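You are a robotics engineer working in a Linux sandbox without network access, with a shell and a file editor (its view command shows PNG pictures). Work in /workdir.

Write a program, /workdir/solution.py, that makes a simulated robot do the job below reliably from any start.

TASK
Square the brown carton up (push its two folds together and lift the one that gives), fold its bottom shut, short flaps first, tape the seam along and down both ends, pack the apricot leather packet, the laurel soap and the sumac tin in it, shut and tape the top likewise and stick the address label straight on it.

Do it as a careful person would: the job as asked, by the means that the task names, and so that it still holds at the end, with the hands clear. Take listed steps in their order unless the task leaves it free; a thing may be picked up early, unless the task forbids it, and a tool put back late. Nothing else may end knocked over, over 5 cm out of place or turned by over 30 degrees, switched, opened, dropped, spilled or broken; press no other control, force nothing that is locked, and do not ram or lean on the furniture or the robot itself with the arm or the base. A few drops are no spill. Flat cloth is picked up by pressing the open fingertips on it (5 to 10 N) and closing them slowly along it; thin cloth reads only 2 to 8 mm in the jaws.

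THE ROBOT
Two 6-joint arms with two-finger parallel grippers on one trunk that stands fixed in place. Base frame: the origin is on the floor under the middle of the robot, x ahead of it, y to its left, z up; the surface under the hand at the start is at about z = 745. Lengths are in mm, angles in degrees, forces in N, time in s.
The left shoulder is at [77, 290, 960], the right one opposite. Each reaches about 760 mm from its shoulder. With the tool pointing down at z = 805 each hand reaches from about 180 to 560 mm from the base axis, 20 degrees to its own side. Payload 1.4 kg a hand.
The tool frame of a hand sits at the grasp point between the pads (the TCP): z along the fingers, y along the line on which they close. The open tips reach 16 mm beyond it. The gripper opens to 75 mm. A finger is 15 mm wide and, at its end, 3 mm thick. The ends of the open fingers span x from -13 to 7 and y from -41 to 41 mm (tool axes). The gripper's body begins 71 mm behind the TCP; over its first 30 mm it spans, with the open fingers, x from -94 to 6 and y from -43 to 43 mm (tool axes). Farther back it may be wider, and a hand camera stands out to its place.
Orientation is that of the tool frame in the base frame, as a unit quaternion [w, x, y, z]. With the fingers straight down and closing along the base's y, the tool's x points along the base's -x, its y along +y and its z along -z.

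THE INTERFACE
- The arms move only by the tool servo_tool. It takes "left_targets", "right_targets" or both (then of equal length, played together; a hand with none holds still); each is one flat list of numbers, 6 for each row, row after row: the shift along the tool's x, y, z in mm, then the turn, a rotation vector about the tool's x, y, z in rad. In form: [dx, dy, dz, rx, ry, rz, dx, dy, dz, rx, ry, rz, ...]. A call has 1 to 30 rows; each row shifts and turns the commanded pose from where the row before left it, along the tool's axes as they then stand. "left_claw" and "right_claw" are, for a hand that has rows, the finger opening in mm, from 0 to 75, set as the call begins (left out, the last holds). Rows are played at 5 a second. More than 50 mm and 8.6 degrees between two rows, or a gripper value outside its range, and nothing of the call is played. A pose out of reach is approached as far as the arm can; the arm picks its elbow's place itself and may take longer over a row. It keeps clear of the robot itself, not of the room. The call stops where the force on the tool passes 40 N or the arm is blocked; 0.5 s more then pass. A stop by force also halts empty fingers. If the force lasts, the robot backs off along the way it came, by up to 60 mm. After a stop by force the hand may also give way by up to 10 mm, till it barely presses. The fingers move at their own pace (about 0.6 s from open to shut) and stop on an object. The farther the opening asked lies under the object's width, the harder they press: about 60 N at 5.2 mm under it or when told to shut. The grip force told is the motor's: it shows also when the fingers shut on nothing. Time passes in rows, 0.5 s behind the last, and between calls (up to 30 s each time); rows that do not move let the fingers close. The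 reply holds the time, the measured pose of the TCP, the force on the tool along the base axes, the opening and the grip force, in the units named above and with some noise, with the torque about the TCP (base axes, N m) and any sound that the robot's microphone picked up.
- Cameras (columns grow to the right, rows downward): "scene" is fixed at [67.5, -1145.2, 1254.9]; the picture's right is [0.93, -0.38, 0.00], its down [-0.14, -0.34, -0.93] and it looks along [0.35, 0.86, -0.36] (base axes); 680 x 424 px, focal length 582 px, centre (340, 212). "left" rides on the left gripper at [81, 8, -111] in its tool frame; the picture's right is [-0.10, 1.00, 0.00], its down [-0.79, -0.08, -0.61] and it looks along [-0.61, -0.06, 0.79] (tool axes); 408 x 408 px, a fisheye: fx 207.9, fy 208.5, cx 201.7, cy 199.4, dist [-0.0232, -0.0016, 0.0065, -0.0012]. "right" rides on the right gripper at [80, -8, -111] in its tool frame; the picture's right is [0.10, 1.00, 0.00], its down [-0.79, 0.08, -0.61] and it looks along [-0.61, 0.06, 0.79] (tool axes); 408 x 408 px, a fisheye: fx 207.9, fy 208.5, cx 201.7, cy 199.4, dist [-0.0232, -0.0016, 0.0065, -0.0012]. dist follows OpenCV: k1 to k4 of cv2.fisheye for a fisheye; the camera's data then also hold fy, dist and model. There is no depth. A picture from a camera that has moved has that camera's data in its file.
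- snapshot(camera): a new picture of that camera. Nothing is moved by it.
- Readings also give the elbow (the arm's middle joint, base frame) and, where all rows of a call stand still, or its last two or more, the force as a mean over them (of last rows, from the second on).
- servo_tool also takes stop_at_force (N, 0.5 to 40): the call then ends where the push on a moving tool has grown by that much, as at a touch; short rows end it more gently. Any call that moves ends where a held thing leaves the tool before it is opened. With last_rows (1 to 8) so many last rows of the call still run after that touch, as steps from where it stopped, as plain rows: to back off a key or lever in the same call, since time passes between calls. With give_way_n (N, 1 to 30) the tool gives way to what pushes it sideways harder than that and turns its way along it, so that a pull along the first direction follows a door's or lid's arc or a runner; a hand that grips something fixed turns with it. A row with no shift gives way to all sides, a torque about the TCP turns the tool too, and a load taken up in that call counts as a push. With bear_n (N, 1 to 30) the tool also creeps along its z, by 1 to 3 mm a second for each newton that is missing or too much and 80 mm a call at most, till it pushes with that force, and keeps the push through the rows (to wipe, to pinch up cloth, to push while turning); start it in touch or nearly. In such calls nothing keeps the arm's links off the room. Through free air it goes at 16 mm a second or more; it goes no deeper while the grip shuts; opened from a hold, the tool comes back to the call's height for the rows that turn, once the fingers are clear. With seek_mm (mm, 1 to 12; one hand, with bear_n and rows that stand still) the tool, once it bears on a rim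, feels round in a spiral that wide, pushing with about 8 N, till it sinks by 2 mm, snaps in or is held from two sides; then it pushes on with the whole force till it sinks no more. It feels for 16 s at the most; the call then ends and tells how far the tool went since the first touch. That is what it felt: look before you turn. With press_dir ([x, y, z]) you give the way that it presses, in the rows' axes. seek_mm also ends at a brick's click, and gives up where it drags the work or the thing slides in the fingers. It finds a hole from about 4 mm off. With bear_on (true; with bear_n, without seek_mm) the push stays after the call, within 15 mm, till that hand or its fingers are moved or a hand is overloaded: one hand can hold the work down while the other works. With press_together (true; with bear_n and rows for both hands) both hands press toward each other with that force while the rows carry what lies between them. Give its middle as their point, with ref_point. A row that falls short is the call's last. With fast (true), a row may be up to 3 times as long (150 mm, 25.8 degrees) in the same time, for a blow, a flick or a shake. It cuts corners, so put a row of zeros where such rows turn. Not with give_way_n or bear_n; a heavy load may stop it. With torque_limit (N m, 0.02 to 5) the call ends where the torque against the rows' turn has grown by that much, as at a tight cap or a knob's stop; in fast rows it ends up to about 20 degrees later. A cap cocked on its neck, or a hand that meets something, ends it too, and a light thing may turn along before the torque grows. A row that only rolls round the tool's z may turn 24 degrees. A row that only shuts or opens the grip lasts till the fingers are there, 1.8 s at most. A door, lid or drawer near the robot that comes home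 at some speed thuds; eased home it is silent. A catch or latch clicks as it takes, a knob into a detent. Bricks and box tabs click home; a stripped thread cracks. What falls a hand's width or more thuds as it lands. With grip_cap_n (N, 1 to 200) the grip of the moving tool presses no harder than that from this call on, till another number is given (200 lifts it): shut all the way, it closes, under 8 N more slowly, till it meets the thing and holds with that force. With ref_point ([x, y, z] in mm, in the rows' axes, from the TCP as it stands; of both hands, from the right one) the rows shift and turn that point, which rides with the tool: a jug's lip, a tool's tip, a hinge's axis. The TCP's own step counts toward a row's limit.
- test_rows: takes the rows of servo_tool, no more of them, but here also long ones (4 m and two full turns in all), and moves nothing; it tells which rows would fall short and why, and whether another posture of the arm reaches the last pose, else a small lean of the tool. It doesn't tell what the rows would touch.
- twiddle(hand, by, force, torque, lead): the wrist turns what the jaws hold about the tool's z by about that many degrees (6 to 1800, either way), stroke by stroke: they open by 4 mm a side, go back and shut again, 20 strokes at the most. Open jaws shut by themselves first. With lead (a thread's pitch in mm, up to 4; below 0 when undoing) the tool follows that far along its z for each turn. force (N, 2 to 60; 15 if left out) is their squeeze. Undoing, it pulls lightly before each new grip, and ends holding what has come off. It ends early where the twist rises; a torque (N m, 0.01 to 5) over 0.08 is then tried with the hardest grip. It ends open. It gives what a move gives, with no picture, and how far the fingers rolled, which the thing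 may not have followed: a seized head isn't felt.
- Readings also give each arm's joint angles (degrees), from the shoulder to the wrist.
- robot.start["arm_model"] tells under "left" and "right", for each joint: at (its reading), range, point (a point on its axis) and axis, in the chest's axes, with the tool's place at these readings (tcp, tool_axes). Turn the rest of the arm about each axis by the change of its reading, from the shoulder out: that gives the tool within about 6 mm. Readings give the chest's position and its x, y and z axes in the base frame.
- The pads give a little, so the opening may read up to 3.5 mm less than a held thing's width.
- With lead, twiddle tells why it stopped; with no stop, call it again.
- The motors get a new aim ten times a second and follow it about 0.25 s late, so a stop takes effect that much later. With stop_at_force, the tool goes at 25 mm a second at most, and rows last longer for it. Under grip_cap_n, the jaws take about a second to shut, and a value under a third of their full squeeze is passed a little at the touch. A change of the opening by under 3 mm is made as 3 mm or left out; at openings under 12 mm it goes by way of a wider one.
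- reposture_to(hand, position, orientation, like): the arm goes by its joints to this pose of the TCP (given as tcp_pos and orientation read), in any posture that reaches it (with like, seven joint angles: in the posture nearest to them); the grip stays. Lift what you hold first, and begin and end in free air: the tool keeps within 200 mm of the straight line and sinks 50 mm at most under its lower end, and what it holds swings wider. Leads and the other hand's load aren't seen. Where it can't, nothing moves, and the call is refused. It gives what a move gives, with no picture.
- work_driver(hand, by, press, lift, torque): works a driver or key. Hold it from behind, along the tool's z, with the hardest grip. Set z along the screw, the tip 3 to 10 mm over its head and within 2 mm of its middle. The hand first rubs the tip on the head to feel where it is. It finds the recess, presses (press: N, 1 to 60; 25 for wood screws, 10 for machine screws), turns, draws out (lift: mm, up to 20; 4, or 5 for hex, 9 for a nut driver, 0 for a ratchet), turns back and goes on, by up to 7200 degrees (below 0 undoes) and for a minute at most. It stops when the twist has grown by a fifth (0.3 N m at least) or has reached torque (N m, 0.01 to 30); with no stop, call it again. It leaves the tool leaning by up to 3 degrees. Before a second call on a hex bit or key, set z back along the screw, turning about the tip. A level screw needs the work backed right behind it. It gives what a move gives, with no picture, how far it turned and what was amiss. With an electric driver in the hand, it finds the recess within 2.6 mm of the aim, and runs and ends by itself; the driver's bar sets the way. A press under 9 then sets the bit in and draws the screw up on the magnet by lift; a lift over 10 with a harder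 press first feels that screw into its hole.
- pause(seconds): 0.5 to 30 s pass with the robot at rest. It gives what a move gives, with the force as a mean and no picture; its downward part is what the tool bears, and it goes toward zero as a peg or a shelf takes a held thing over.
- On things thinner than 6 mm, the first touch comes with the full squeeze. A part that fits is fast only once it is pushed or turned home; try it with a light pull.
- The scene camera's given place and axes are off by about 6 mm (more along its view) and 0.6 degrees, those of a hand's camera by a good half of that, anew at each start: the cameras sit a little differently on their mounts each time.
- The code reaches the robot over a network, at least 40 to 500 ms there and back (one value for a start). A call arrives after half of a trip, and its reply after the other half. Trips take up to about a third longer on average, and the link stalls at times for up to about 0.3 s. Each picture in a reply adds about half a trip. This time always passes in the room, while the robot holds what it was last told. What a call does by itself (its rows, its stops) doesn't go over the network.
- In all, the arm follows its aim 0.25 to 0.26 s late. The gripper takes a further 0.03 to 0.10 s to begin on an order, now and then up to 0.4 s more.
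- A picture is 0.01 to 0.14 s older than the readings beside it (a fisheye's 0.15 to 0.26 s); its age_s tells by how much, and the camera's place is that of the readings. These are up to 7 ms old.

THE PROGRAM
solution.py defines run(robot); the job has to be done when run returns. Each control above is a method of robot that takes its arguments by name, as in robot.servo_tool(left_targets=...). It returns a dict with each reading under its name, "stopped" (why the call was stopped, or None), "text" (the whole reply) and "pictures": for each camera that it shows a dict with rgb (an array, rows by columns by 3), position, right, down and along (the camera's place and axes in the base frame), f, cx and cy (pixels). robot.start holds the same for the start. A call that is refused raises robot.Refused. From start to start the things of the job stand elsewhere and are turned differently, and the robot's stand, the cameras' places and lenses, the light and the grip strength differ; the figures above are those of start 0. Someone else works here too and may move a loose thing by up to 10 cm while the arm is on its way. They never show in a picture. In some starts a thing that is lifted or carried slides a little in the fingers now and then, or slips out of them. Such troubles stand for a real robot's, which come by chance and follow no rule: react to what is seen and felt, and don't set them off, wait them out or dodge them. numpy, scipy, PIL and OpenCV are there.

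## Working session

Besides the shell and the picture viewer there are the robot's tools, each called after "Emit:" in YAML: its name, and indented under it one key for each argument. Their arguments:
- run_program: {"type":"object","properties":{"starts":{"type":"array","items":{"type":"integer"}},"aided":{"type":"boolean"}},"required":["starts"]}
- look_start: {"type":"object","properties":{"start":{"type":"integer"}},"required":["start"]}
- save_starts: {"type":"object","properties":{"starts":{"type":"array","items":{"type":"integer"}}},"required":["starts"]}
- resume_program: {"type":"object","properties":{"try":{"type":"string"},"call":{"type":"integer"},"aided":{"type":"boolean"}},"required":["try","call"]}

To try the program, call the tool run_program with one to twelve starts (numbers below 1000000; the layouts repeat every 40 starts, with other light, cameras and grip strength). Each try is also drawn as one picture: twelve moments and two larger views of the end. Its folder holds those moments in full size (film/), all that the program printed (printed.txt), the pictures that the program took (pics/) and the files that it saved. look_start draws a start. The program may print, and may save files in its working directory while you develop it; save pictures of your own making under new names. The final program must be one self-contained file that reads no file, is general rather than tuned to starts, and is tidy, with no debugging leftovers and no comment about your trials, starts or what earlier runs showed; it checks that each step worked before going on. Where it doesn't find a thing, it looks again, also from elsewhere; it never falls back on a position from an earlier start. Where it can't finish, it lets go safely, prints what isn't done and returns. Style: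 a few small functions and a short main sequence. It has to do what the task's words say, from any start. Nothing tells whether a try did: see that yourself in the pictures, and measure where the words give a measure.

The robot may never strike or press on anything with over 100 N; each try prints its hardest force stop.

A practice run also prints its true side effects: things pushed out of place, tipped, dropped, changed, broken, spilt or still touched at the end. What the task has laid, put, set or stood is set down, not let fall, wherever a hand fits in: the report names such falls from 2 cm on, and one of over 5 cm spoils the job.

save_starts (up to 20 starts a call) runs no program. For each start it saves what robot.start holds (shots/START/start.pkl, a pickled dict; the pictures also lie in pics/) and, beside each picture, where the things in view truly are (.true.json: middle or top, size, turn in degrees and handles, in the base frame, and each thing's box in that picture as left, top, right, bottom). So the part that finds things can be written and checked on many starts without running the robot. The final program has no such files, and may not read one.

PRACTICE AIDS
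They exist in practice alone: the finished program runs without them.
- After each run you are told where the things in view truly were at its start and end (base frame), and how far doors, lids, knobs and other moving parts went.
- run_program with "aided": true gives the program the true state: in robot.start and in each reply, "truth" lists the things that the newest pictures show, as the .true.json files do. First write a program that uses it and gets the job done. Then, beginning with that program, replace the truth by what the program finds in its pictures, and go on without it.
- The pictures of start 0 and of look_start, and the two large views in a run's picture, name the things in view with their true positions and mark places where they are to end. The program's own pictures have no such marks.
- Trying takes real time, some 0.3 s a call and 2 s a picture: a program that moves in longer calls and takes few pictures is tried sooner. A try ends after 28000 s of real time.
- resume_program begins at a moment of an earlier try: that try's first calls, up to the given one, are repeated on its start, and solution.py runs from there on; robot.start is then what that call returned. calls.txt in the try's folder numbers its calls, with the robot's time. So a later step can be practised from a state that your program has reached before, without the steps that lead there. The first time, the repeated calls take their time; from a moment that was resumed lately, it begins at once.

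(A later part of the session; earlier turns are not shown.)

```bash
cd /workdir; for s in 0 3 18 9 1 23 12 8 14 7 39; do echo "== $s"; grep -n "^.*seam" runs/084_start$s/dev.txt | cut -c1-420 | head -12; done
```

```text
== 0
157:seam [1. 1. 1. 1. 1. 1. 1. 1. 1. 1. 1. 1. 1. 1. 1. 1. 1. 1. 1. 1. 1. 1. 1. 1. 1. 1. 1. 1. 1. 1. 1. 1. 1. 1. 1. 1. 1. 1. 1. 1. 1.] [99.5 96.1 51.9 49.9]
158:TROUBLE tape: the tape does not hold the seam
277:seam [1. 1. 1. 1. 1. 1. 1. 1. 1. 1. 1. 1. 1. 1. 1. 1. 1. 1. 1. 1. 1. 1. 1. 1. 1. 1. 1. 1. 1. 1. 1. 1. 1. 1. 1. 1. 1. 1. 1. 1. 1.] [97.  97.2 51.9 50.1]
278:TROUBLE tape: the tape does not hold the seam
399:seam [1. 1. 1. 1. 1. 1. 1. 1. 1. 1. 1. 1. 1. 1. 1. 1. 1. 1. 1. 1. 1. 1. 1. 1. 1. 1. 1. 1. 1. 1. 1. 1. 1. 1. 1. 1. 1. 1. 1. 1. 1.] [96.3 97.3 50.5 51.2]
400:TROUBLE tape: the tape does not hold the seam
520:seam [1. 1. 1. 1. 1. 1. 1. 1. 1. 1. 1. 1. 1. 1. 1. 1. 1. 1. 1. 1. 1. 1. 1. 1. 1. 1. 1. 1. 1. 1. 1. 1. 1. 1. 1. 1. 1. 1. 1. 1. 1.] [91.2 98.7 51.4 50.9]
521:TROUBLE tape: the tape does not hold the seam
== 3
156:seam [1. 1. 1. 1. 1. 1. 1. 1. 1. 1. 1. 1. 1. 1. 1. 1. 1. 1. 1. 1. 1. 1. 1. 1. 1. 1. 1. 1. 1. 1. 1. 1. 1. 1. 1. 1. 1. 1. 1. 1. 1.] [98.3 96.7 51.4 50.6]
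157:TROUBLE tape: the tape does not hold the seam
277:seam [1. 1. 1. 1. 1. 1. 1. 1. 1. 1. 1. 1. 1. 1. 1. 1. 1. 1. 1. 1. 1. 1. 1. 1. 1. 1. 1. 1. 1. 1. 1. 1. 1. 1. 1. 1. 1. 1. 1. 1. 1.] [98.  99.5 50.6 51.8]
278:TROUBLE tape: the tape does not hold the seam
398:seam [1. 1. 1. 1. 1. 1. 1. 1. 1. 1. 1. 1. 1. 1. 1. 1. 1. 1. 1. 1. 1. 1. 1. 1. 1. 1. 1. 1. 1. 1. 1. 1. 1. 1. 1. 1. 1. 1. 1. 1. 1.] [100.9 102.4  49.5  53.1]
399:TROUBLE tape: the tape does not hold the seam
519:seam [1. 1. 1. 1. 1. 1. 1. 1. 1. 1. 1. 1. 1. 1. 1. 1. 1. 1. 1. 1. 1. 1. 1. 1. 1. 1. 1. 1. 1. 1. 1. 1. 1. 1. 1. 1. 1. 1. 1. 1. 1.] [100.4 101.9  49.5  52.8]
520:TROUBLE tape: the tape does not hold the seam
== 18
155:seam [1. 1. 1. 1. 1. 1. 1. 1. 1. 1. 1. 1. 1. 1. 1. 1. 1. 1. 1. 1. 1. 1. 1. 1. 1. 1. 1. 1. 1. 1. 1. 1. 1. 1. 1. 1. 1. 1. 1. 1. 1.] [98.7 95.1 49.6 52.8]
156:TROUBLE tape: the tape does not hold the seam
276:seam [1. 1. 1. 1. 1. 1. 1. 1. 1. 1. 1. 1. 1. 1. 1. 1. 1. 1. 1. 1. 1. 1. 1. 1. 1. 1. 1. 1. 1. 1. 1. 1. 1. 1. 1. 1. 1. 1. 1. 1. 1.] [98.5 95.5 49.8 53.1]
277:TROUBLE tape: the tape does not hold the seam
396:seam [1. 1. 1. 1. 1. 1. 1. 1. 1. 1. 1. 1. 1. 1. 1. 1. 1. 1. 1. 1. 1. 1. 1. 1. 1. 1. 1. 1. 1. 1. 1. 1. 1. 1. 1. 1. 1. 1. 1. 1. 1.] [96.8 95.4 49.1 54.6]
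397:TROUBLE tape: the tape does not hold the seam
516:seam [1. 1. 1. 1. 1. 1. 1. 1. 1. 1. 1. 1. 1. 1. 1. 1. 1. 1. 1. 1. 1. 1. 1. 1. 1. 1. 1. 1. 1. 1. 1. 1. 1. 1. 1. 1. 1. 1. 1. 1. 1.] [94.5 94.9 49.3 54.1]
517:TROUBLE tape: the tape does not hold the seam
== 9
184:seam [1. 1. 1. 1. 1. 1. 1. 1. 1. 1. 1. 1. 1. 1. 1. 1. 1. 1. 1. 1. 1. 1. 1. 1. 1. 1. 1. 1. 1. 1. 1. 1. 1. 1. 1. 1. 1. 1. 1. 1. 1.] [101.5  95.4  50.7  50.9]
185:TROUBLE tape: the tape does not hold the seam
305:seam [1. 1. 1. 1. 1. 1. 1. 1. 1. 1. 1. 1. 1. 1. 1. 1. 1. 1. 1. 1. 1. 1. 1. 1. 1. 1. 1. 1. 1. 1. 1. 1. 1. 1. 1. 1. 1. 1. 1. 1. 1.] [101.2  93.4  50.5  50.9]
306:TROUBLE tape: the tape does not hold the seam
427:seam [1. 1. 1. 1. 1. 1. 1. 1. 1. 1. 1. 1. 1. 1. 1. 1. 1. 1. 1. 1. 1. 1. 1. 1. 1. 1. 1. 1. 1. 1. 1. 1. 1. 1. 1. 1. 1. 1. 1. 1. 1.] [99.5 83.9 50.6 51.8]
428:TROUBLE tape: the tape does not hold the seam
548:seam [1. 1. 1. 1. 1. 1. 1. 1. 1. 1. 1. 1. 1. 1. 1. 1. 1. 1. 1. 1. 1. 1. 1. 1. 1. 1. 1. 1. 1. 1. 1. 1. 1. 1. 1. 1. 1. 1. 1. 1. 1.] [98.1 83.2 50.2 52.1]
549:TROUBLE tape: the tape does not hold the seam
== 1
143:seam [1. 1. 1. 1. 1. 1. 1. 1. 1. 1. 1. 1. 1. 1. 1. 1. 1. 1. 1. 1. 1. 1. 1. 1. 1. 1. 1. 1. 1. 1. 1. 1. 1. 1. 1. 1. 1. 1. 1. 1. 1.] [99.3 99.7 50.7 50.7]
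144:TROUBLE tape: the tape does not hold the seam
264:seam [1. 1. 1. 1. 1. 1. 1. 1. 1. 1. 1. 1. 1. 1. 1. 1. 1. 1. 1. 1. 1. 1. 1. 1. 1. 1. 1. 1. 1. 1. 1. 1. 1. 1. 1. 1. 1. 1. 1. 1. 1.] [ 98.3 104.3  50.3  51.1]
265:TROUBLE tape: the tape does not hold the seam
385:seam [1. 1. 1. 1. 1. 1. 1. 1. 1. 1. 1. 1. 1. 1. 1. 1. 1. 1. 1. 1. 1. 1. 1. 1. 1. 1. 1. 1. 1. 1. 1. 1. 1. 1. 1. 1. 1. 1. 1. 1. 1.] [ 95.4 104.7  49.7  51.8]
386:TROUBLE tape: the tape does not hold the seam
506:seam [1. 1. 1. 1. 1. 1. 1. 1. 1. 1. 1. 1. 1. 1. 1. 1. 1. 1. 1. 1. 1. 1. 1. 1. 1. 1. 1. 1. 1. 1. 1. 1. 1. 1. 1. 1. 1. 1. 1. 1. 1.] [ 95.2 107.8  50.3  51.9]
507:TROUBLE tape: the tape does not hold the seam
== 23
118:seam [1. 1. 1. 1. 1. 1. 1. 1. 1. 1. 1. 1. 1. 1. 1. 1. 1. 1. 1. 1. 1. 1. 1. 1. 1. 1. 1. 1. 1. 1. 1. 1. 1. 1. 1. 1. 1. 1. 1. 1. 1.] [99.8 99.5 50.7 51.2]
119:TROUBLE tape: the tape does not hold the seam
240:seam [1. 1. 1. 1. 1. 1. 1. 1. 1. 1. 1. 1. 1. 1. 1. 1. 1. 1. 1. 1. 1. 1. 1. 1. 1. 1. 1. 1. 1. 1. 1. 1. 1. 1. 1. 1. 1. 1. 1. 1. 1.] [ 98.9 105.2  50.6  51.5]
241:TROUBLE tape: the tape does not hold the seam
== 12
192:seam [1. 1. 1. 1. 1. 1. 1. 1. 1. 1. 1. 1. 1. 1. 1. 1. 1. 1. 1. 1. 1. 1. 1. 1. 1. 1. 1. 1. 1. 1. 1. 1. 1. 1. 1. 1. 1. 1. 1. 1. 1.] [97.6 93.6 49.7 52.2]
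193:TROUBLE tape: the tape does not hold the seam
313:seam [1. 1. 1. 1. 1. 1. 1. 1. 1. 1. 1. 1. 1. 1. 1. 1. 1. 1. 1. 1. 1. 1. 1. 1. 1. 1. 1. 1. 1. 1. 1. 1. 1. 1. 1. 1. 1. 1. 1. 1. 1.] [90.4 89.6 89.3 90. ]
557:seam [1. 1. 1. 1. 1. 1. 1. 1. 1. 1. 1. 1. 1. 1. 1. 1. 1. 1. 1. 1. 1. 1. 1. 1. 1. 1. 1. 1. 1. 1. 1. 1. 1. 1. 1. 1. 1. 1. 1. 1. 1.] [89.8 89.7 87.7 90.2]
== 8
159:seam [1. 1. 1. 1. 1. 1. 1. 1. 1. 1. 1. 1. 1. 1. 1. 1. 1. 1. 1. 1. 1. 1. 1. 1. 1. 1. 1. 1. 1. 1. 1. 1. 1. 1. 1. 1. 1. 1. 1. 1. 1.] [99.2 97.  50.2 52.4]
160:TROUBLE tape: the tape does not hold the seam
281:seam [1. 1. 1. 1. 1. 1. 1. 1. 1. 1. 1. 1. 1. 1. 1. 1. 1. 1. 1. 1. 1. 1. 1. 1. 1. 1. 1. 1. 1. 1. 1. 1. 1. 1. 1. 1. 1. 1. 1. 1. 1.] [ 97.4 104.5  50.5  52.6]
282:TROUBLE tape: the tape does not hold the seam
403:seam [1. 1. 1. 1. 1. 1. 1. 1. 1. 1. 1. 1. 1. 1. 1. 1. 1. 1. 1. 1. 1. 1. 1. 1. 1. 1. 1. 1. 1. 1. 1. 1. 1. 1. 1. 1. 1. 1. 1. 1. 1.] [90.5 90.6 88.7 87.5]
543:seam [1. 1. 1. 1. 1. 1. 1. 1. 1. 1. 1. 1. 1. 1. 1. 1. 1. 1. 1. 1. 1. 1. 1. 1. 1. 1. 1. 1. 1. 1. 1. 1. 1. 1. 1. 1. 1. 1. 1. 1. 1.] [90.2 90.9 88.4 91.6]
== 14
208:seam [1. 1. 1. 1. 1. 1. 1. 1. 1. 1. 1. 1. 1. 1. 1. 1. 1. 1. 1. 1. 1. 1. 1. 1. 1. 1. 1. 1. 1. 1. 1. 1. 1. 1. 1. 1. 1. 1. 1. 1. 1.] [90.4 90.4 92.2 87.5]
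380:seam [1. 1. 1. 1. 1. 1. 1. 1. 1. 1. 1. 1. 1. 1. 1. 1. 1. 1. 1. 1. 1. 1. 1. 1. 1. 1. 1. 1. 1. 1. 1. 1. 1. 1. 1. 1. 1. 1. 1. 1. 1.] [89.4 90.6 90.3 90.8]
== 7
210:seam [1. 1. 1. 1. 1. 1. 1. 1. 1. 1. 1. 1. 1. 1. 1. 1. 1. 1. 1. 1. 1. 1. 1. 1. 1. 1. 1. 1. 1. 1. 1. 1. 1. 1. 1. 1. 1. 1. 1. 1. 1.] [90.  90.8 92.3 87. ]
383:seam [1. 1. 1. 1. 1. 1. 1. 1. 1. 1. 1. 1. 1. 1. 1. 1. 1. 1. 1. 1. 1. 1. 1. 1. 1. 1. 1. 1. 1. 1. 1. 1. 1. 1. 1. 1. 1. 1. 1. 1. 1.] [89.8 90.5 92.2 90.9]
== 39
181:seam [1. 1. 1. 1. 1. 1. 1. 1. 1. 1. 1. 1. 1. 1. 1. 1. 1. 1. 1. 1. 1. 1. 1. 1. 1. 1. 1. 1. 1. 1. 1. 1. 1. 1. 1. 1. 1. 1. 1. 1. 1.] [89.9 90.7 92.4 90. ]
321:seam [1. 1. 1. 1. 1. 1. 1. 1. 1. 1. 1. 1. 1. 1. 1. 1. 1. 1. 1. 1. 1. 1. 1. 1. 1. 1. 1. 1. 1. 1. 1. 1. 1. 1. 1. 1. 1. 1. 1. 1. 1.] [87.7 90.8 90.5 92.9]
```

```bash
cd /workdir; cat src/h_tape.py
```

```text
# ---------------------------------------------------------------- taping

ROLLER = np.array([103, -59, 34.0])
GUN_BALLS = [(0, 0, 34, 56), (103, -59, 22, 13), (103, -59, 46, 13), (70, -35, 12, 22), (70, -35, 45, 20),
             *[(x, -27.5, 32, 20) for x in (-90, -120, -150, -172)]]
HOLD = 22
GUN_GRIP = tip([-72, -27.5, 12], ry(-40) @ DOWN)
TOP_GRIPS = [tip([-78, -27.5, 12], ry(lean) @ rz(about) @ DOWN) for lean in (0, -10, 10, 20) for about in (180, 0)]


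def hold_gun(bot, held):
    """Notes how the gun lies in the right hand."""
    bot.known["held"] = held
    balls = [(*at(held, ball[:3]), ball[3]) for ball in GUN_BALLS]
    bot.arm["right"].carry("gun", 4.0, at(held, [-10, -10, 30]), at(held, ROLLER), balls)


def rolling(bot, x, z, angle):
    """The right hand's pose with the gun's roller at this place over the seam and its nose down by the angle."""
    return bot.known["box"] @ pose([x, 0, z], ry(angle) @ rx(90)) @ pose(-ROLLER) @ inv(bot.known["held"])


def handle_rim(view):
    """The outline of the gun's red handle, whose end fills the middle of the right camera's picture."""
    red = cv2.morphologyEx(np.uint8(shades(view)[..., 0] > 0.4), cv2.MORPH_OPEN, np.ones((5, 5)))
    rims = [rim for rim in cv2.findContours(red, cv2.RETR_EXTERNAL, cv2.CHAIN_APPROX_NONE)[0] if len(rim) > 250]
    if not rims or view.opening < 15:
        raise Trouble("the tape gun is not in the hand")
    return max(rims, key=cv2.contourArea)


def check_gun(bot):
    """Measures how far the gun has turned and slid in the fingers since it was gripped; returns the picture too."""
    def slid(x):
        return pose(R=ry(x[0] - 1)) @ held @ pose([x[1] - 1, 0, 0])

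    def misfit(x):
        return [cv2.pointPolygonTest(rim, uv, True) for uv in view.pixels(at(view.hand @ slid(x), points)).tolist()]

    view, (held, points), x = bot.look("right"), bot.known["gripped"], np.ones(2)
    rim = handle_rim(view)
    view.covered = [cv2.convexHull(rim)]
    for scale in (20, 2):
        x = least_squares(misfit, x, loss="cauchy", f_scale=scale, diff_step=0.05).x
    dbg("slid", x - 1)
    hold_gun(bot, slid(x))
    return abs(x[0] - 1), view


def grip_gun(bot, grip):
    bot.go("right", shifted(grip, 60 * UP), 50)
    bot.settle("right", shifted(grip, 35 * UP))
    bot.move(right=grip, speed=50, hold=2)
    if not 17 < bot.grip("right", 0, 7) < 27:
        raise Trouble("the tape gun's handle is not between the fingers")


def lay_gun(bot, G):
    """Lowers the gun to this place and lets go of it."""
    down = G @ inv(bot.known["held"])
    bot.move(right=shifted(down, 15 * UP), speed=50, hold=2)
    bot.move(right=shifted(down, 2 * UP), speed=20, hold=1)
    bot.arm["right"].carry()
    note(bot, "gun", G)
    bot.move(right=down, hold=3)
    bot.grip("right", 50)
    bot.move(right=shifted(down, 70 * UP), speed=80)


def gun_ease(bot, G, grip=GUN_GRIP):
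    return bot.ease("right", [shifted(G @ grip, z * UP) for z in (70, 0)], ("gun", "gun tray", "table", "left"))


def gun_places(bot, G):
    """Places on the tray where the gun has room and can be taken up for work; the least turned come first."""
    tray, (length, width) = bot.known["gun tray"], TRAYS["gun tray"][3]
    balls = np.array(GUN_BALLS)
    places = []
    for angle, x, y in itertools.product(range(-45, 91, 15), range(-110, 111, 10), range(-70, 71, 10)):
        T = pose(at(tray, [x, y, 0]), rz(angle))
        inside = ([length / 2, width / 2] - np.abs(at(inv(tray) @ T, balls[:5, :3])[:, :2]) - balls[:5, 3:]).min()
        if inside > 8 and T[1, 3] > bot.known["edge"] + 20:
            free = (bot.spaces(at(T, balls[:, :3]), ("gun", "gun tray", "table", "trunk")) - balls[:, 3]).min()
            places.append((min(inside, free, 16) - 0.02 * gap(G, T)[1], T))
    places.sort(key=lambda pair: -pair[0])
    return (T for room, T in places if room > 0 and gun_ease(bot, T) > 5)


def shift_gun(bot, places):
    """Takes the lying gun from above, and lays it down at the first of the places that the hand gets it to."""
    def ways():
        for to, grip in itertools.product(itertools.islice(places, 30), TOP_GRIPS):
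            swing = [shifted(blend(G, to, s), 55 * UP) @ grip for s in np.linspace(0, 1, 7)]
            yield [swing[0], G @ grip, *swing, to @ grip]

    G = bot.known["gun"]
    _, grip, *swing, end = bot.choose("right", ways(), ("gun", "gun tray", "table"), enough=8)
    grip_gun(bot, grip)
    hold_gun(bot, inv(grip) @ G)
    bot.known["rack"] = end @ inv(grip) @ G
    del bot.room["gun"]
    bot.move(right=swing, speed=60, spin=25)
    snap(bot, "turned")
    lay_gun(bot, bot.known["rack"])
    see(bot, "right", "gun")


def lift_gun(bot):
    G = see(bot, "right", "gun")
    if "gun home" not in bot.known:
        bot.known["gun home"] = bot.known["rack"] = G
    if gun_ease(bot, G) < 0:
        shift_gun(bot, gun_places(bot, G))
        G = bot.known["gun"]
    grip_gun(bot, G @ GUN_GRIP)
    view = bot.look("right")
    eye, held = inv(G) @ view.T, inv(view.hand) @ G
    rays = view.bearings(handle_rim(view)[::6, 0]) @ eye[:3, :3].T
    bot.known["gripped"] = held, rays * (-182 - eye[0, 3]) / rays[:, :1] + eye[:3, 3]
    hold_gun(bot, held)
    del bot.room["gun"]
    bot.move(right=shifted(G @ GUN_GRIP, 90 * UP), speed=60)
    bot.go("right", shifted(rolling(bot, 60, 50, 50), -170 * bot.known["box"][:3, 1]), hold=2)


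def take_gun(bot):
    """Takes the gun by its handle and stands it up; takes it anew if it turns in the fingers."""
    for n in range(5):
        try:
            lift_gun(bot)
            if check_gun(bot)[0] < 2 + n:
                return
            put_gun(bot)
        except Dropped as trouble:
            print(trouble)
            note(bot, "gun", pose(at(bot.arm["right"].true(), bot.known["held"][:3, 3]), bot.known["gun"][:3, :3]))
    raise Trouble("the tape gun keeps slipping in the fingers")


def put_gun(bot):
    """Lays the gun back on its tray."""
    if bot.arm["right"].thing == "gun":
        bot.go("right", shifted(bot.known["rack"] @ inv(bot.known["held"]), 70 * UP), hold=2)
        with contextlib.suppress(Trouble):
            check_gun(bot)
        lay_gun(bot, bot.known["rack"])


def return_gun(bot):
    """Sees to it that the gun lies as it was found."""
    if "gun home" not in bot.known:
        return
    put_gun(bot)
    for _ in range(3):
        far, askew = gap(see(bot, "right", "gun"), bot.known["gun home"])
        if far < 20 and askew < 12:
            return
        shift_gun(bot, [bot.known["gun home"]])
    raise Trouble("the tape gun does not get back to its place")


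def hold_down(bot, x, bearing, tilt, steps):
    """Presses on the top with the left hand's open fingertips, one on each long flap."""
    def on(z):
        return tip(at(B, [x, 0, z]), B[:3, :3] @ hand(bearing, tilt), x=4)

    B = bot.known["box"]
    bot.go("left", on(steps[0][0] + 25), 75)
    bot.arm["left"].carry(contact=(4, 0, 16))
    for z, force in steps:
        bot.move(left=on(z), left_push=-force * UP, speed=30, hold=1)
    note_box(bot, B, [90] * 4)


def lift_off(bot):
    left = bot.arm["left"]
    bot.move(left=left.goal, left_push=0 * UP, hold=1)
    bot.move(left=[shifted(left.goal, bot.known["box"][:3, :3] @ by) for by in ([-10, 10, 14], [-20, 140, 35])], speed=80)
    left.carry()


def roll(bot, x, z, angle, along=0, up=0, tries=1):
    """Leads the roller to a place over the seam with this push, and tells where it got to."""
    B, left, right, off = bot.known["box"], bot.arm["left"], bot.arm["right"], np.zeros(3)
    brace = dict(left=left.goal, left_push=B[:3, :3] @ [-0.4 * along, 0, -HOLD]) if left.push.any() else {}
    for _ in range(tries):
        aim = shifted(rolling(bot, x, z, angle), B[:3, :3] @ [-off[0], bot.known["aside"], -off[2]])
        if not bot.move(right=aim, right_push=B[:3, :3] @ [along, 0, up], speed=30, spin=15, hold=2, **brace):
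            raise Trouble("the tape gun is stuck")
        got = at(inv(B) @ right.true(), right.contact)
        bot.known["aside"] = np.clip(bot.known["aside"] - 0.7 * got[1], -25, 25)
        off = (got - [x, 0, z]) * [along == 0, 0, up == 0] * 0.8
        dbg(bot.robot.n, np.array([x, z, angle]), got, right.felt() @ B[:3, :3])
    return got


def lay_tape(bot, where, way):
    """Presses the roller along the way, and again harder unless the tape is heard to come off its roll."""
    bot.heard = ""
    for harder in (1, 1.4):
        for x, z, angle, along, up in way:
            got = roll(bot, x, z, angle, harder * along, harder * up, 2 if up == 0 else 1)
            if np.abs(got - [x, 0, z]).max() > 22:
                raise Trouble(f"the roller has lost {where}")
        if "rip" in bot.heard:
            return
    raise Trouble(f"no tape is laid on {where}")


def see_seam(bot):
    """Measures the carton from the hand that holds the gun, so that the arm's errors drop out."""
    def model(x):
        return panels(moved(B, x), [90] * 4, bot.known["lower"], bot.known["corner"])

    B = bot.known["box"]
    x, quality = fit([check_gun(bot)[1]], model, (7, 7, 1.5, 5))
    if quality < 0.3:
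        raise Trouble("the seam is not to be seen")
    note_box(bot, moved(B, x), [90] * 4)


def tape_far_end(bot):
    hold_down(bot, -78, -25, 31, ((100, 0), (86, 5), (74, 9), (63, 13), (60, HOLD)))
    bot.go("right", rolling(bot, 160, 10, 66), hold=3)
    see_seam(bot)
    roll(bot, 138, 4, 73, tries=2)
    end = roll(bot, 126, 4, 76, -2, tries=2)[0]
    lay_tape(bot, "the far end", [(end - 3, z, angle, -5.5, 0) for z, angle in ((4, 76), (26, 72), (46, 68))])
    snap(bot, "far")
    roll(bot, end, 52, 65, -1)
    roll(bot, end + 2, 76, 64)
    return end - 11.5


def tape_seam(bot, edge):
    for x in np.arange(edge - 12, edge - 40, -9):
        roll(bot, x, 80, 65, tries=2)
        top = roll(bot, x, 71, 65, up=-2)[2]
        if top > 62:
            break
    lay_tape(bot, "the top", [(x, top, 65, -1, -7), (x - 28, top, 66, -1.5, -9)])
    lift_off(bot)
    check_gun(bot)
    lay_tape(bot, "the top", [(x, top, angle, -0.5, -7.5) for x, angle in ((40, 52), (-30, 48), (-101, 47))])
    return top - 11.5


def tape_near_end(bot, top):
    hold_down(bot, 35, -70, 45, ((63, 0), (60, HOLD)))
    roll(bot, -108, top + 12, 46, up=-2)
    for x in (-130, -140, -150):
        roll(bot, x, top + 10, 45)
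        if roll(bot, x, top - 9, 44)[2] < top + 3:
            break
    end = roll(bot, -127, top - 9, 44, 1.5, tries=2)[0]
    lay_tape(bot, "the near end", [(end + 2, top - down, angle, 5.5, 0) for down, angle in ((9, 44), (28, 43), (46, 43))])
    return end


def cut_tape(bot, end, top):
    """Tips the blade onto the tape; if that does not part it, it parts as the gun is drawn away."""
    bot.heard = ""
    for out, angle in ((-2, 49), (0, 55), (4, 62), (8, 68)):
        if "snap" not in bot.heard:
            roll(bot, end - out, top - 44, angle, 4)
    snap(bot, "cut")
    roll(bot, end - 18, top - 40, 55)
    roll(bot, end - 18, top + 50, 50)
    roll(bot, end - 8, top + 95, 44)
    lift_off(bot)


def tape(bot):
    """Rolls one strip up the far wall, along the seam and down the near wall, cuts it, and looks at it."""
    if not bot.known.get("rolled"):
        centre_box(bot)
        take_gun(bot)
        doubt(bot)
        bot.known["aside"] = 0
        top = tape_seam(bot, tape_far_end(bot))
        cut_tape(bot, tape_near_end(bot, top), top)
        bot.known["rolled"] = True
    put_gun(bot)
    views = see_box(bot)
    bot.known["rolled"] = False
    seam = [plan_view([view], bot.known["box"] @ pose([0, 0, 59]), range(-100, 101, 5), (-6, 0, 6)) for view in views]
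    covered = colours(np.array(seam))["orange"].max((0, 2))
    dbg("seam", covered.round(1), bot.known["upper"])
    if covered.mean() < 0.9 or bot.known["upper"][2:].min() < 80:
        raise Trouble("the tape does not hold the seam")
```

```bash
cd /workdir; cat src/g_fold.py
```

```text
# ---------------------------------------------------------------- standing the carton up and folding its flaps

# Where the carton stands while its bottom is shut, and from then on.
PLACES = {"bottom": pose([393, -69, TABLE + 130.5], rz(12.5)), "top": pose([437, -70, TABLE + 59.3], rz(14))}


def pinch(F, skew, depth, along=0.0, camera=-1):
    """The pose of a hand that holds the flap F from above; its camera is on this side, its tips lean the other way."""
    z = ry(camera * skew) @ -UP
    return F @ tip([along, -BOARD / 2, depth], axes(z, [camera, 0, 0]))


def note_box(bot, B, upper, lower=None, corner=None):
    known = bot.known
    known.update(box=B, upper=np.array(upper, float), lower=known["lower"] if lower is None else lower,
                 corner=known["corner"] if corner is None else corner)
    bot.room["carton"] = panels(B, known["upper"], known["lower"], known["corner"])


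def box_state(bot):
    return [bot.known[key] for key in ("box", "upper", "lower", "corner")]


def doubt(bot):
    """Remembers the carton's present state as one that it may still be in after the next move."""
    B, upper, lower, corner = box_state(bot)
    bot.known["maybe"].append((B, upper.copy(), lower, corner))


def see_box(bot, spread=8, bend=6):
    """Measures where the carton stands, how square it is and how its upper flaps stand; returns the pictures.

    Of the states that it may be in, the one that fits best is taken. If none fits well, it is sought round about.
    """
    def measure(B, upper, lower, corner):
        x, quality = fit(views, lambda x: panels(moved(B, x), upper + x[5:], lower, corner + x[4]),
                         (spread, spread, spread / 2, 2, 4, *[bend] * 4))
        return quality, (moved(B, x), upper + x[5:], lower, corner + x[4])

    views = look_round(bot, at(bot.known["box"], [0, 0, 50]))
    states = [box_state(bot), *bot.known["maybe"]]
    found = [measure(*state) for state in states]
    if max(quality for quality, _ in found) < 0.39 + 0.03 * bot.tries:
        found += [measure(search(views, B, panels(np.eye(4), *shape))[0], *shape) for B, *shape in states]
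    qualities = [quality + 0.01 * (k == 0) for k, (quality, _) in enumerate(found)]
    dbg("box", np.round(qualities, 3).tolist())
    if max(qualities) < 0.34:
        raise Trouble("the carton is not to be seen")
    note_box(bot, *found[np.argmax(qualities)][1])
    bot.known["maybe"] = []
    return views


def stand_up(bot):
    """Takes the carton by its bent flap and stands it on its top flaps, bottom up."""
    def holding(B, sag=0):
        return pinch(flap(B, "left", bent - sag, corner), 38, 38)

    if "box" not in bot.known:
        note_box(bot, tube(bot.known["carton"], bot.known["corner"]), (0, 0, bot.known["bent"], 0), (0, 0, 0, 0))
    (start, (_, _, bent, _), _, corner), end = box_state(bot), PLACES["bottom"]
    if start[2, 2] > 0.5:
        return
    bot.meet(back(holding(start), 70), REST, (50, None))
    bot.move(left=holding(start), speed=60)
    if bot.grip("left", 0, 6, grip_cap_n=30) < 1.5:
        raise Trouble("the bent flap is not between the fingers")
    bot.arm["left"].carry("carton", 0.8, at(inv(holding(start)), start[:3, 3]))
    doubt(bot)
    note_box(bot, end, bot.known["upper"])
    way, turns = [], [heading(B[:3, 0]) for B in (start, end)]
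    for s in np.linspace(0, 1, 9):
        B = pose(blend(start, end, s)[:3, 3] + np.sin(np.pi * s) * np.array([-40, 60, 0]),
                 rz(turns[0] + s ** 1.5 * (turns[1] - turns[0])) @ rx(90 - 90 * s))
        B[2, 3] = TABLE + 30 + np.abs(B[2, :3]) @ [114, 79, 131]
        way.append(holding(B, 4 * s))
    bot.move(left=way, speed=100, spin=25, hold=3)
    bot.move(left=shifted(holding(end, 2), 3 * UP), speed=30)
    bot.arm["left"].carry()
    bot.move(left=shifted(holding(end), 2 * UP), hold=2)
    bot.grip("left", 40, grip_cap_n=200)
    bot.move(left=back(holding(end), 60))
    see_box(bot)
    if bot.known["box"][2, 2] < 0.5:
        raise Trouble("the carton does not stand")


def hold_flap(bot, name, skew, camera, along=0, outward=0):
    """Pinches an upper flap with the left hand, and bends it outward by this angle at least."""
    B, upper, _, corner = box_state(bot)
    angle = upper[WALLS.index(name)]
    grip = pinch(flap(B, name, min(angle, -outward) if outward else angle, corner), skew, 41, along, camera)
    if bot.arm["left"].thing != name:
        let_go(bot, "left")
        bot.meet(back(grip, 60), REST, (40, None))
        bot.move(left=grip, speed=60)
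        if bot.grip("left", 0, 5) < 1.5:
            raise Trouble(f"the {name} flap is not between the fingers")
        bot.arm["left"].carry(name)


def let_go(bot, side, width=34, away=60):
    """Opens a hand that holds something, and draws it back."""
    arm = bot.arm[side]
    if arm.thing:
        arm.carry()
        bot.move(**{side: arm.goal, side + "_push": 0 * UP})
        bot.grip(side, max(width, min(arm.width + 16, 75)), grip_cap_n=200)
        bot.move(**{side: back(arm.goal, away)})


def centre_box(bot):
    """Slides the standing carton back to its working place by a long flap, if it has strayed from there."""
    B, upper, lower, _ = box_state(bot)
    place = PLACES["top" if lower[0] > 45 else "bottom"]
    far, askew = gap(B, shifted(place, (B - place)[2, 3] * UP))
    if far > 25 or askew > 9:
        dbg("centre", B[:3, 3], heading(B[:3, 0]))
        hold_flap(bot, *(("left", 20, -1) if upper[2] < 15 else ("right", 20, 1)))
        to = pose([*place[:2, 3], B[2, 3]], place[:3, :3])
        bot.move(left=to @ inv(B) @ bot.arm["left"].goal, speed=30, spin=10, hold=3)
        note_box(bot, to, upper)
        let_go(bot, "left")
        see_box(bot)


def error(arm):
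    """How far the point where the hand pushes lies from where it is meant to be."""
    return at(arm.true(), arm.contact) - at(arm.goal, arm.contact)


def bend(bot, side, name, turns, play=0):
    """Pushes a flap inward while the other hand holds the carton, keeps it there till it has set, and lets it back.

    The turns are the hand's bearing, tilt and roll at the start, half way and at the end. A short flap is pushed with
    shut fingers and folded far enough to spring back to level; a long one is pushed with one finger's pad.
    """
    def touch(angle):
        R = B[:3, :3] @ hand(*(np.interp(angle, [0, to / 2, to], values) for values in zip(*turns)))
        slack = play * np.clip((100 - angle) / 20, -1, 1) * np.clip(angle / 15, 0, 1) * B[:3, 0]
        return shifted(touching(flap(B, name, angle, corner), R, 56, 9 * short, finger, opening), give + slack)

    def press(angle, aside=0):
        """Tells by how many degrees the flap lags, and by how far the finger has slid toward the flap's edge."""
        F = flap(B, name, angle - np.clip(lag, 0, 20), corner)
        force = np.interp(angle - start, [0, 22, 90, 155], [0, 4.6, 4.6, 3.6]) * (1 if short else 1.5)
        inward = np.interp(angle, [-10, 15, 50], [0, 1.5 if short else 3, 0])
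        push = F[:3, :3] @ [aside, -force - more, outward - inward]
        if holder.thing:
            holder.contact = at(inv(holder.goal), at(touch(angle), pusher.contact))
        bot.move(**{side: touch(angle), side + "_push": push, other(side): holder.goal,
                    other(side) + "_push": -push * [0.8, 0.8, 0]}, speed=45)
        moved_by = error(holder) * [1, 1, 0] - give
        give[:] += 0.7 * moved_by
        give[:] *= 14 / max(np.linalg.norm(give), 14)
        _, behind, beyond = (error(pusher) - moved_by) @ flap(B, name, angle, corner)[:3, :3]
        dbg(f"{angle:.0f}:{behind:.0f}/{beyond:.0f}", end=" ")
        if abs(beyond) > 32 or np.linalg.norm(moved_by) > 24:
            raise Trouble(f"the finger has slid off the {name} flap")
        return behind, beyond

    (B, upper, _, corner), k, give = box_state(bot), WALLS.index(name), np.zeros(3)
    pusher, holder, start = bot.arm[side], bot.arm[other(side)], upper[k]
    short, to, opening, finger = (True, 166 - 8 * k, 0, 0) if k < 2 else (False, 90, 50, 1 if side == "left" else -1)
    doubt(bot)
    pusher.carry(contact=(-1, finger * opening / 2, 14))
    bot.go(side, back(touch(start - 10), 35), opening)
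    bot.move(**{side: touch(start - 10)}, speed=60)
    angle, lag, more, outward, asides = start - 5, 0, 0, 0, itertools.cycle((2.5, -2.5, 4, -4))
    for _ in range(26):
        last, angle = angle, min(to, angle + 15 - np.clip(lag - 3, 0, 15))
        lag, slid = press(angle, next(asides) if angle < last + 6 and angle < to else 0)
        if angle > 20 and abs(lag) < 12:
            upper[k] = max(upper[k], 0.6 * angle)
        more = np.clip(more + 0.1 * lag, 0 if angle < 100 else -1.5, 4)
        outward = np.clip(outward - 0.1 * slid * (angle > 35), -2.5, 2.5)
        if last == to and abs(lag) < 12:
            break
    else:
        raise Trouble(f"the {name} flap does not fold")
    bot.robot.pause(seconds=25)
    upper[k] = 0.6 * to
    note_box(bot, B, upper)
    way = [touch(angle) for angle in np.linspace(to, 0.6 * to - 12, 5)]
    bot.move(**{side: way[1], other(side): holder.goal}, left_push=0 * UP, right_push=0 * UP, speed=60)
    bot.move(**{side: way[2:] + [shifted(way[-1], 25 * UP)]}, speed=80)
    pusher.carry()
    snap(bot, "free")


def fold_short(bot):
    """Folds the two short flaps in, and looks that they stay down."""
    centre_box(bot)
    if bot.known["upper"][0] < 80:
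        hold_flap(bot, "near", 46, 1, 12)
        bend(bot, "right", "far", [(8, 48, -4), (13, 19, 0), (0, 30, 0)])
    if bot.known["upper"][1] < 80:
        hold_flap(bot, "left", 20, -1, 65, 8)
        bend(bot, "right", "near", [(43, 19, -43), (27, 22, -27), (51, 13, -51)], play=4)
    let_go(bot, "left")
    see_box(bot, bend=10)
    if bot.known["upper"][:2].min() < 80:
        raise Trouble("a short flap still stands up")


def backstop(B):
    """The right hand's pose with its fingertips against the carton's right wall."""
    return tip(at(B, [0, -84, 43]), B[:3, :3] @ hand(90, 46))


def fold_long(bot):
    """Folds the two long flaps over the short ones; they spring back half way."""
    centre_box(bot)
    if bot.known["upper"][3] < 40:
        hold_flap(bot, "left", 20, -1, 65)
        bend(bot, "right", "right", [(55, 40, -52)] * 3)
        let_go(bot, "left")
    if bot.known["upper"][2] < 40:
        B = bot.known["box"]
        clear = shifted(backstop(B), -25 * B[:3, 1])
        bot.arm["right"].carry(contact=(-6, 0, 14))
        bot.go("right", clear, 70)
        bot.move(right=backstop(B), speed=50)
        bend(bot, "left", "left", [(-55, 40, 52)] * 3)
        bot.move(right=clear)
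        bot.arm["right"].carry()
    see_box(bot, bend=10)
    if bot.known["upper"][2:].min() < 40:
        raise Trouble("a long flap still stands up")
```

```bash
cd /workdir; sed -n 135,160p runs/084_start0/dev.txt | cut -c1-260; echo; sed -n 195,212p runs/084_start14/dev.txt | cut -c1-260; cat src/e_carton.py
```

```text
      fit [335, 337, 340, 342] [-21.4  -0.2  -0.1   0.8] 0.26
      fit [335, 337, 340, 342] [-24.7 -28.8   0.9   1.1] 0.26
      fit [335, 337, 340, 342] [-0.1 -0.1  0.   0.  -0.3  0.6 -0.  -3.1 -2.9] 0.35
      fit [335, 337, 340, 342] [-0.8  0.3  0.3  0.1] 0.34
      fit [335, 337, 340, 342] [-55.7   0.3   0.2   0.3] 0.34
      fit [335, 337, 340, 342] [-36.9   6.6   0.3   1.1] 0.31
      fit [335, 337, 340, 342] [-44.3  -5.8   0.1   1.6] 0.3
      fit [335, 337, 340, 342] [ -8.2 -11.7  -0.1   0.7] 0.29
      fit [335, 337, 340, 342] [-35.5  35.9   0.    0.9] 0.29
      fit [335, 337, 340, 342] [-28.2  47.9   0.4  -0.1] 0.34
      fit [335, 337, 340, 342] [-4.8 17.8 -1.2 -0.8] 0.23
      fit [335, 337, 340, 342] [-8.8  9.  -0.1  0.4] 0.26
      fit [335, 337, 340, 342] [ 10.2 -35.5   0.3   0.4] 0.27
      fit [335, 337, 340, 342] [-47.1 -12.2  -0.1   0.9] 0.29
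      fit [335, 337, 340, 342] [ 13.  -19.7   0.1   2. ] 0.3
      fit [335, 337, 340, 342] [ 30.6 -14.2   0.2   0.6] 0.27
      fit [335, 337, 340, 342] [-6.2 43.9  0.7  0.5] 0.27
      fit [335, 337, 340, 342] [-29.2 -15.    0.2   1.3] 0.26
      fit [335, 337, 340, 342] [-17.3   0.1   0.    1.2] 0.27
      fit [335, 337, 340, 342] [-21.  -28.6   0.9   1.2] 0.27
      fit [335, 337, 340, 342] [-0.1 -0.1 -0.1  0.2 -0.3 -0.4  1.9 -3.6 -3.4] 0.37
box [0.36, 0.364, 0.353, 0.368]
seam [1. 1. 1. 1. 1. 1. 1. 1. 1. 1. 1. 1. 1. 1. 1. 1. 1. 1. 1. 1. 1. 1. 1. 1. 1. 1. 1. 1. 1. 1. 1. 1. 1. 1. 1. 1. 1. 1. 1. 1. 1.] [99.5 96.1 51.9 49.9]
TROUBLE tape: the tape does not hold the seam
['tape']
343 trouble l [ 322.   14. 1107.] e[ 1. -0. -1.] a0 P[-0.4 -0.   0.3] w74 r [ 299. -124. 1105.] e[ 0.  1. -3.] a1 P[-0.4 -0.7  1.4] w50

      fit [326, 328, 330, 332] [-18.8  -6.9   0.1  -0.1] 0.26
      fit [326, 328, 330, 332] [ 1.9 25.   2.2  0. ] 0.23
      fit [326, 328, 330, 332] [-41.3   2.2   0.7  -0.6] 0.28
      fit [326, 328, 330, 332] [-48.7  -0.4   0.4  -1.1] 0.3
      fit [326, 328, 330, 332] [-54.4 -15.1   0.2   0.2] 0.28
      fit [326, 328, 330, 332] [  8.1 -24.6   1.4  -0.3] 0.27
      fit [326, 328, 330, 332] [ 13.8 -20.8   0.3  -0.2] 0.27
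      fit [326, 328, 330, 332] [-2.2 41.9  0.4 -0.1] 0.27
      fit [326, 328, 330, 332] [-34.3 -21.3   2.9   0.4] 0.26
      fit [326, 328, 330, 332] [-15.7  -0.5   0.3  -0.6] 0.28
      fit [326, 328, 330, 332] [-17.7 -27.7   1.7  -0.6] 0.25
      fit [326, 328, 330, 332] [-0.2  0.3 -0.4  0.5 -0.2  0.2  0.2 -0.7 -3.8] 0.34
box [0.341, 0.336, 0.336, 0.336]
seam [1. 1. 1. 1. 1. 1. 1. 1. 1. 1. 1. 1. 1. 1. 1. 1. 1. 1. 1. 1. 1. 1. 1. 1. 1. 1. 1. 1. 1. 1. 1. 1. 1. 1. 1. 1. 1. 1. 1. 1. 1.] [90.4 90.4 92.2 87.5]
checkpoint 8_tape at call 332
332  l [ 317.   11. 1110.] e[ 0. -1. -2.] a1 P[ 0.5 -0.3 -0.4] w75 r [ 295. -126. 1112.] e[ 2.  2. -0.] a0 P[ 0.1  0.1 -0.4] w50
     C[ 408 -137  876]y13t90 Ft2
span [[-91.9  79.   28.9]


# ---------------------------------------------------------------- the carton's shape

# The carton's frame lies in its middle: x along the long walls, z toward the end that is worked on.
WALLS = ("far", "near", "left", "right")
BOARD = 3.6
FINGERS = np.array([(x, k * y, z) for z in np.linspace(16, -58, 16) for k in (-1, 1)
                    for thick in [np.interp(z, [-58, -30, -10, 16], [22, 15, 5, 3])]
                    for x, y in ((5, 0), (z - 22, 0), (5, thick), (z - 22, min(thick, 6)), (max(z - 22, -25), thick))])


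def wall(B, name, corner=90.0):
    """A frame in the middle of a wall's inner face, with y outward; corner is the angle between the walls."""
    half = B @ pose(R=rz(180 * (name in ("near", "right"))))
    if name in ("left", "right"):
        return half @ pose(rz(corner) @ [75, 0, 0])
    return half @ pose([110, 0, 0], rz(corner - 180))


def flap(B, name, angle, corner=90.0, end=1):
    """A frame on a flap's outer face at its hinge, with y outward and z along the flap; 90 degrees is shut."""
    hinge = 55.5 if name in ("left", "right") else 52
    return wall(B, name, corner) @ pose(R=ry(90 - 90 * end)) @ pose([0, 0, hinge], rx(angle)) @ pose([0, BOARD, 0])


def panels(B, upper, lower, corner=90.0):
    """The four walls and the eight flaps, at these angles, as blocks."""
    sizes = (150, 150, 220, 220)
    parts = [block(wall(B, name, corner) @ pose([0, BOARD / 2, 0]), size + 4, BOARD, 111 if size > 200 else 104)
             for name, size in zip(WALLS, sizes)]
    return parts + [block(flap(B, name, angle, corner, end) @ pose([0, -BOARD / 2, 37.5]), size - 6, BOARD, 75)
                    for end, angles in ((1, upper), (-1, lower)) for name, size, angle in zip(WALLS, sizes, angles)]


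def tube(C, corner):
    """The frame of a carton that lies on its front wall, whose frame is C."""
    return C @ pose([0, 0, BOARD], rx(90)) @ pose(rz(corner) @ [75, 0, 0])


def touching(F, R, radius, along=0.0, finger=0, opening=0.0):
    """The pose in which one finger (or both, when shut) rests on the flap F with its tip this far from the hinge."""
    points = (FINGERS[finger * FINGERS[:, 1] >= 0] - [-1, 0, 16]) @ (F[:3, :3].T @ R).T
    return tip(at(F, [along, -points[points[:, 2] + radius < 77, 1].min(), radius]), R, y=finger * opening / 2)
```

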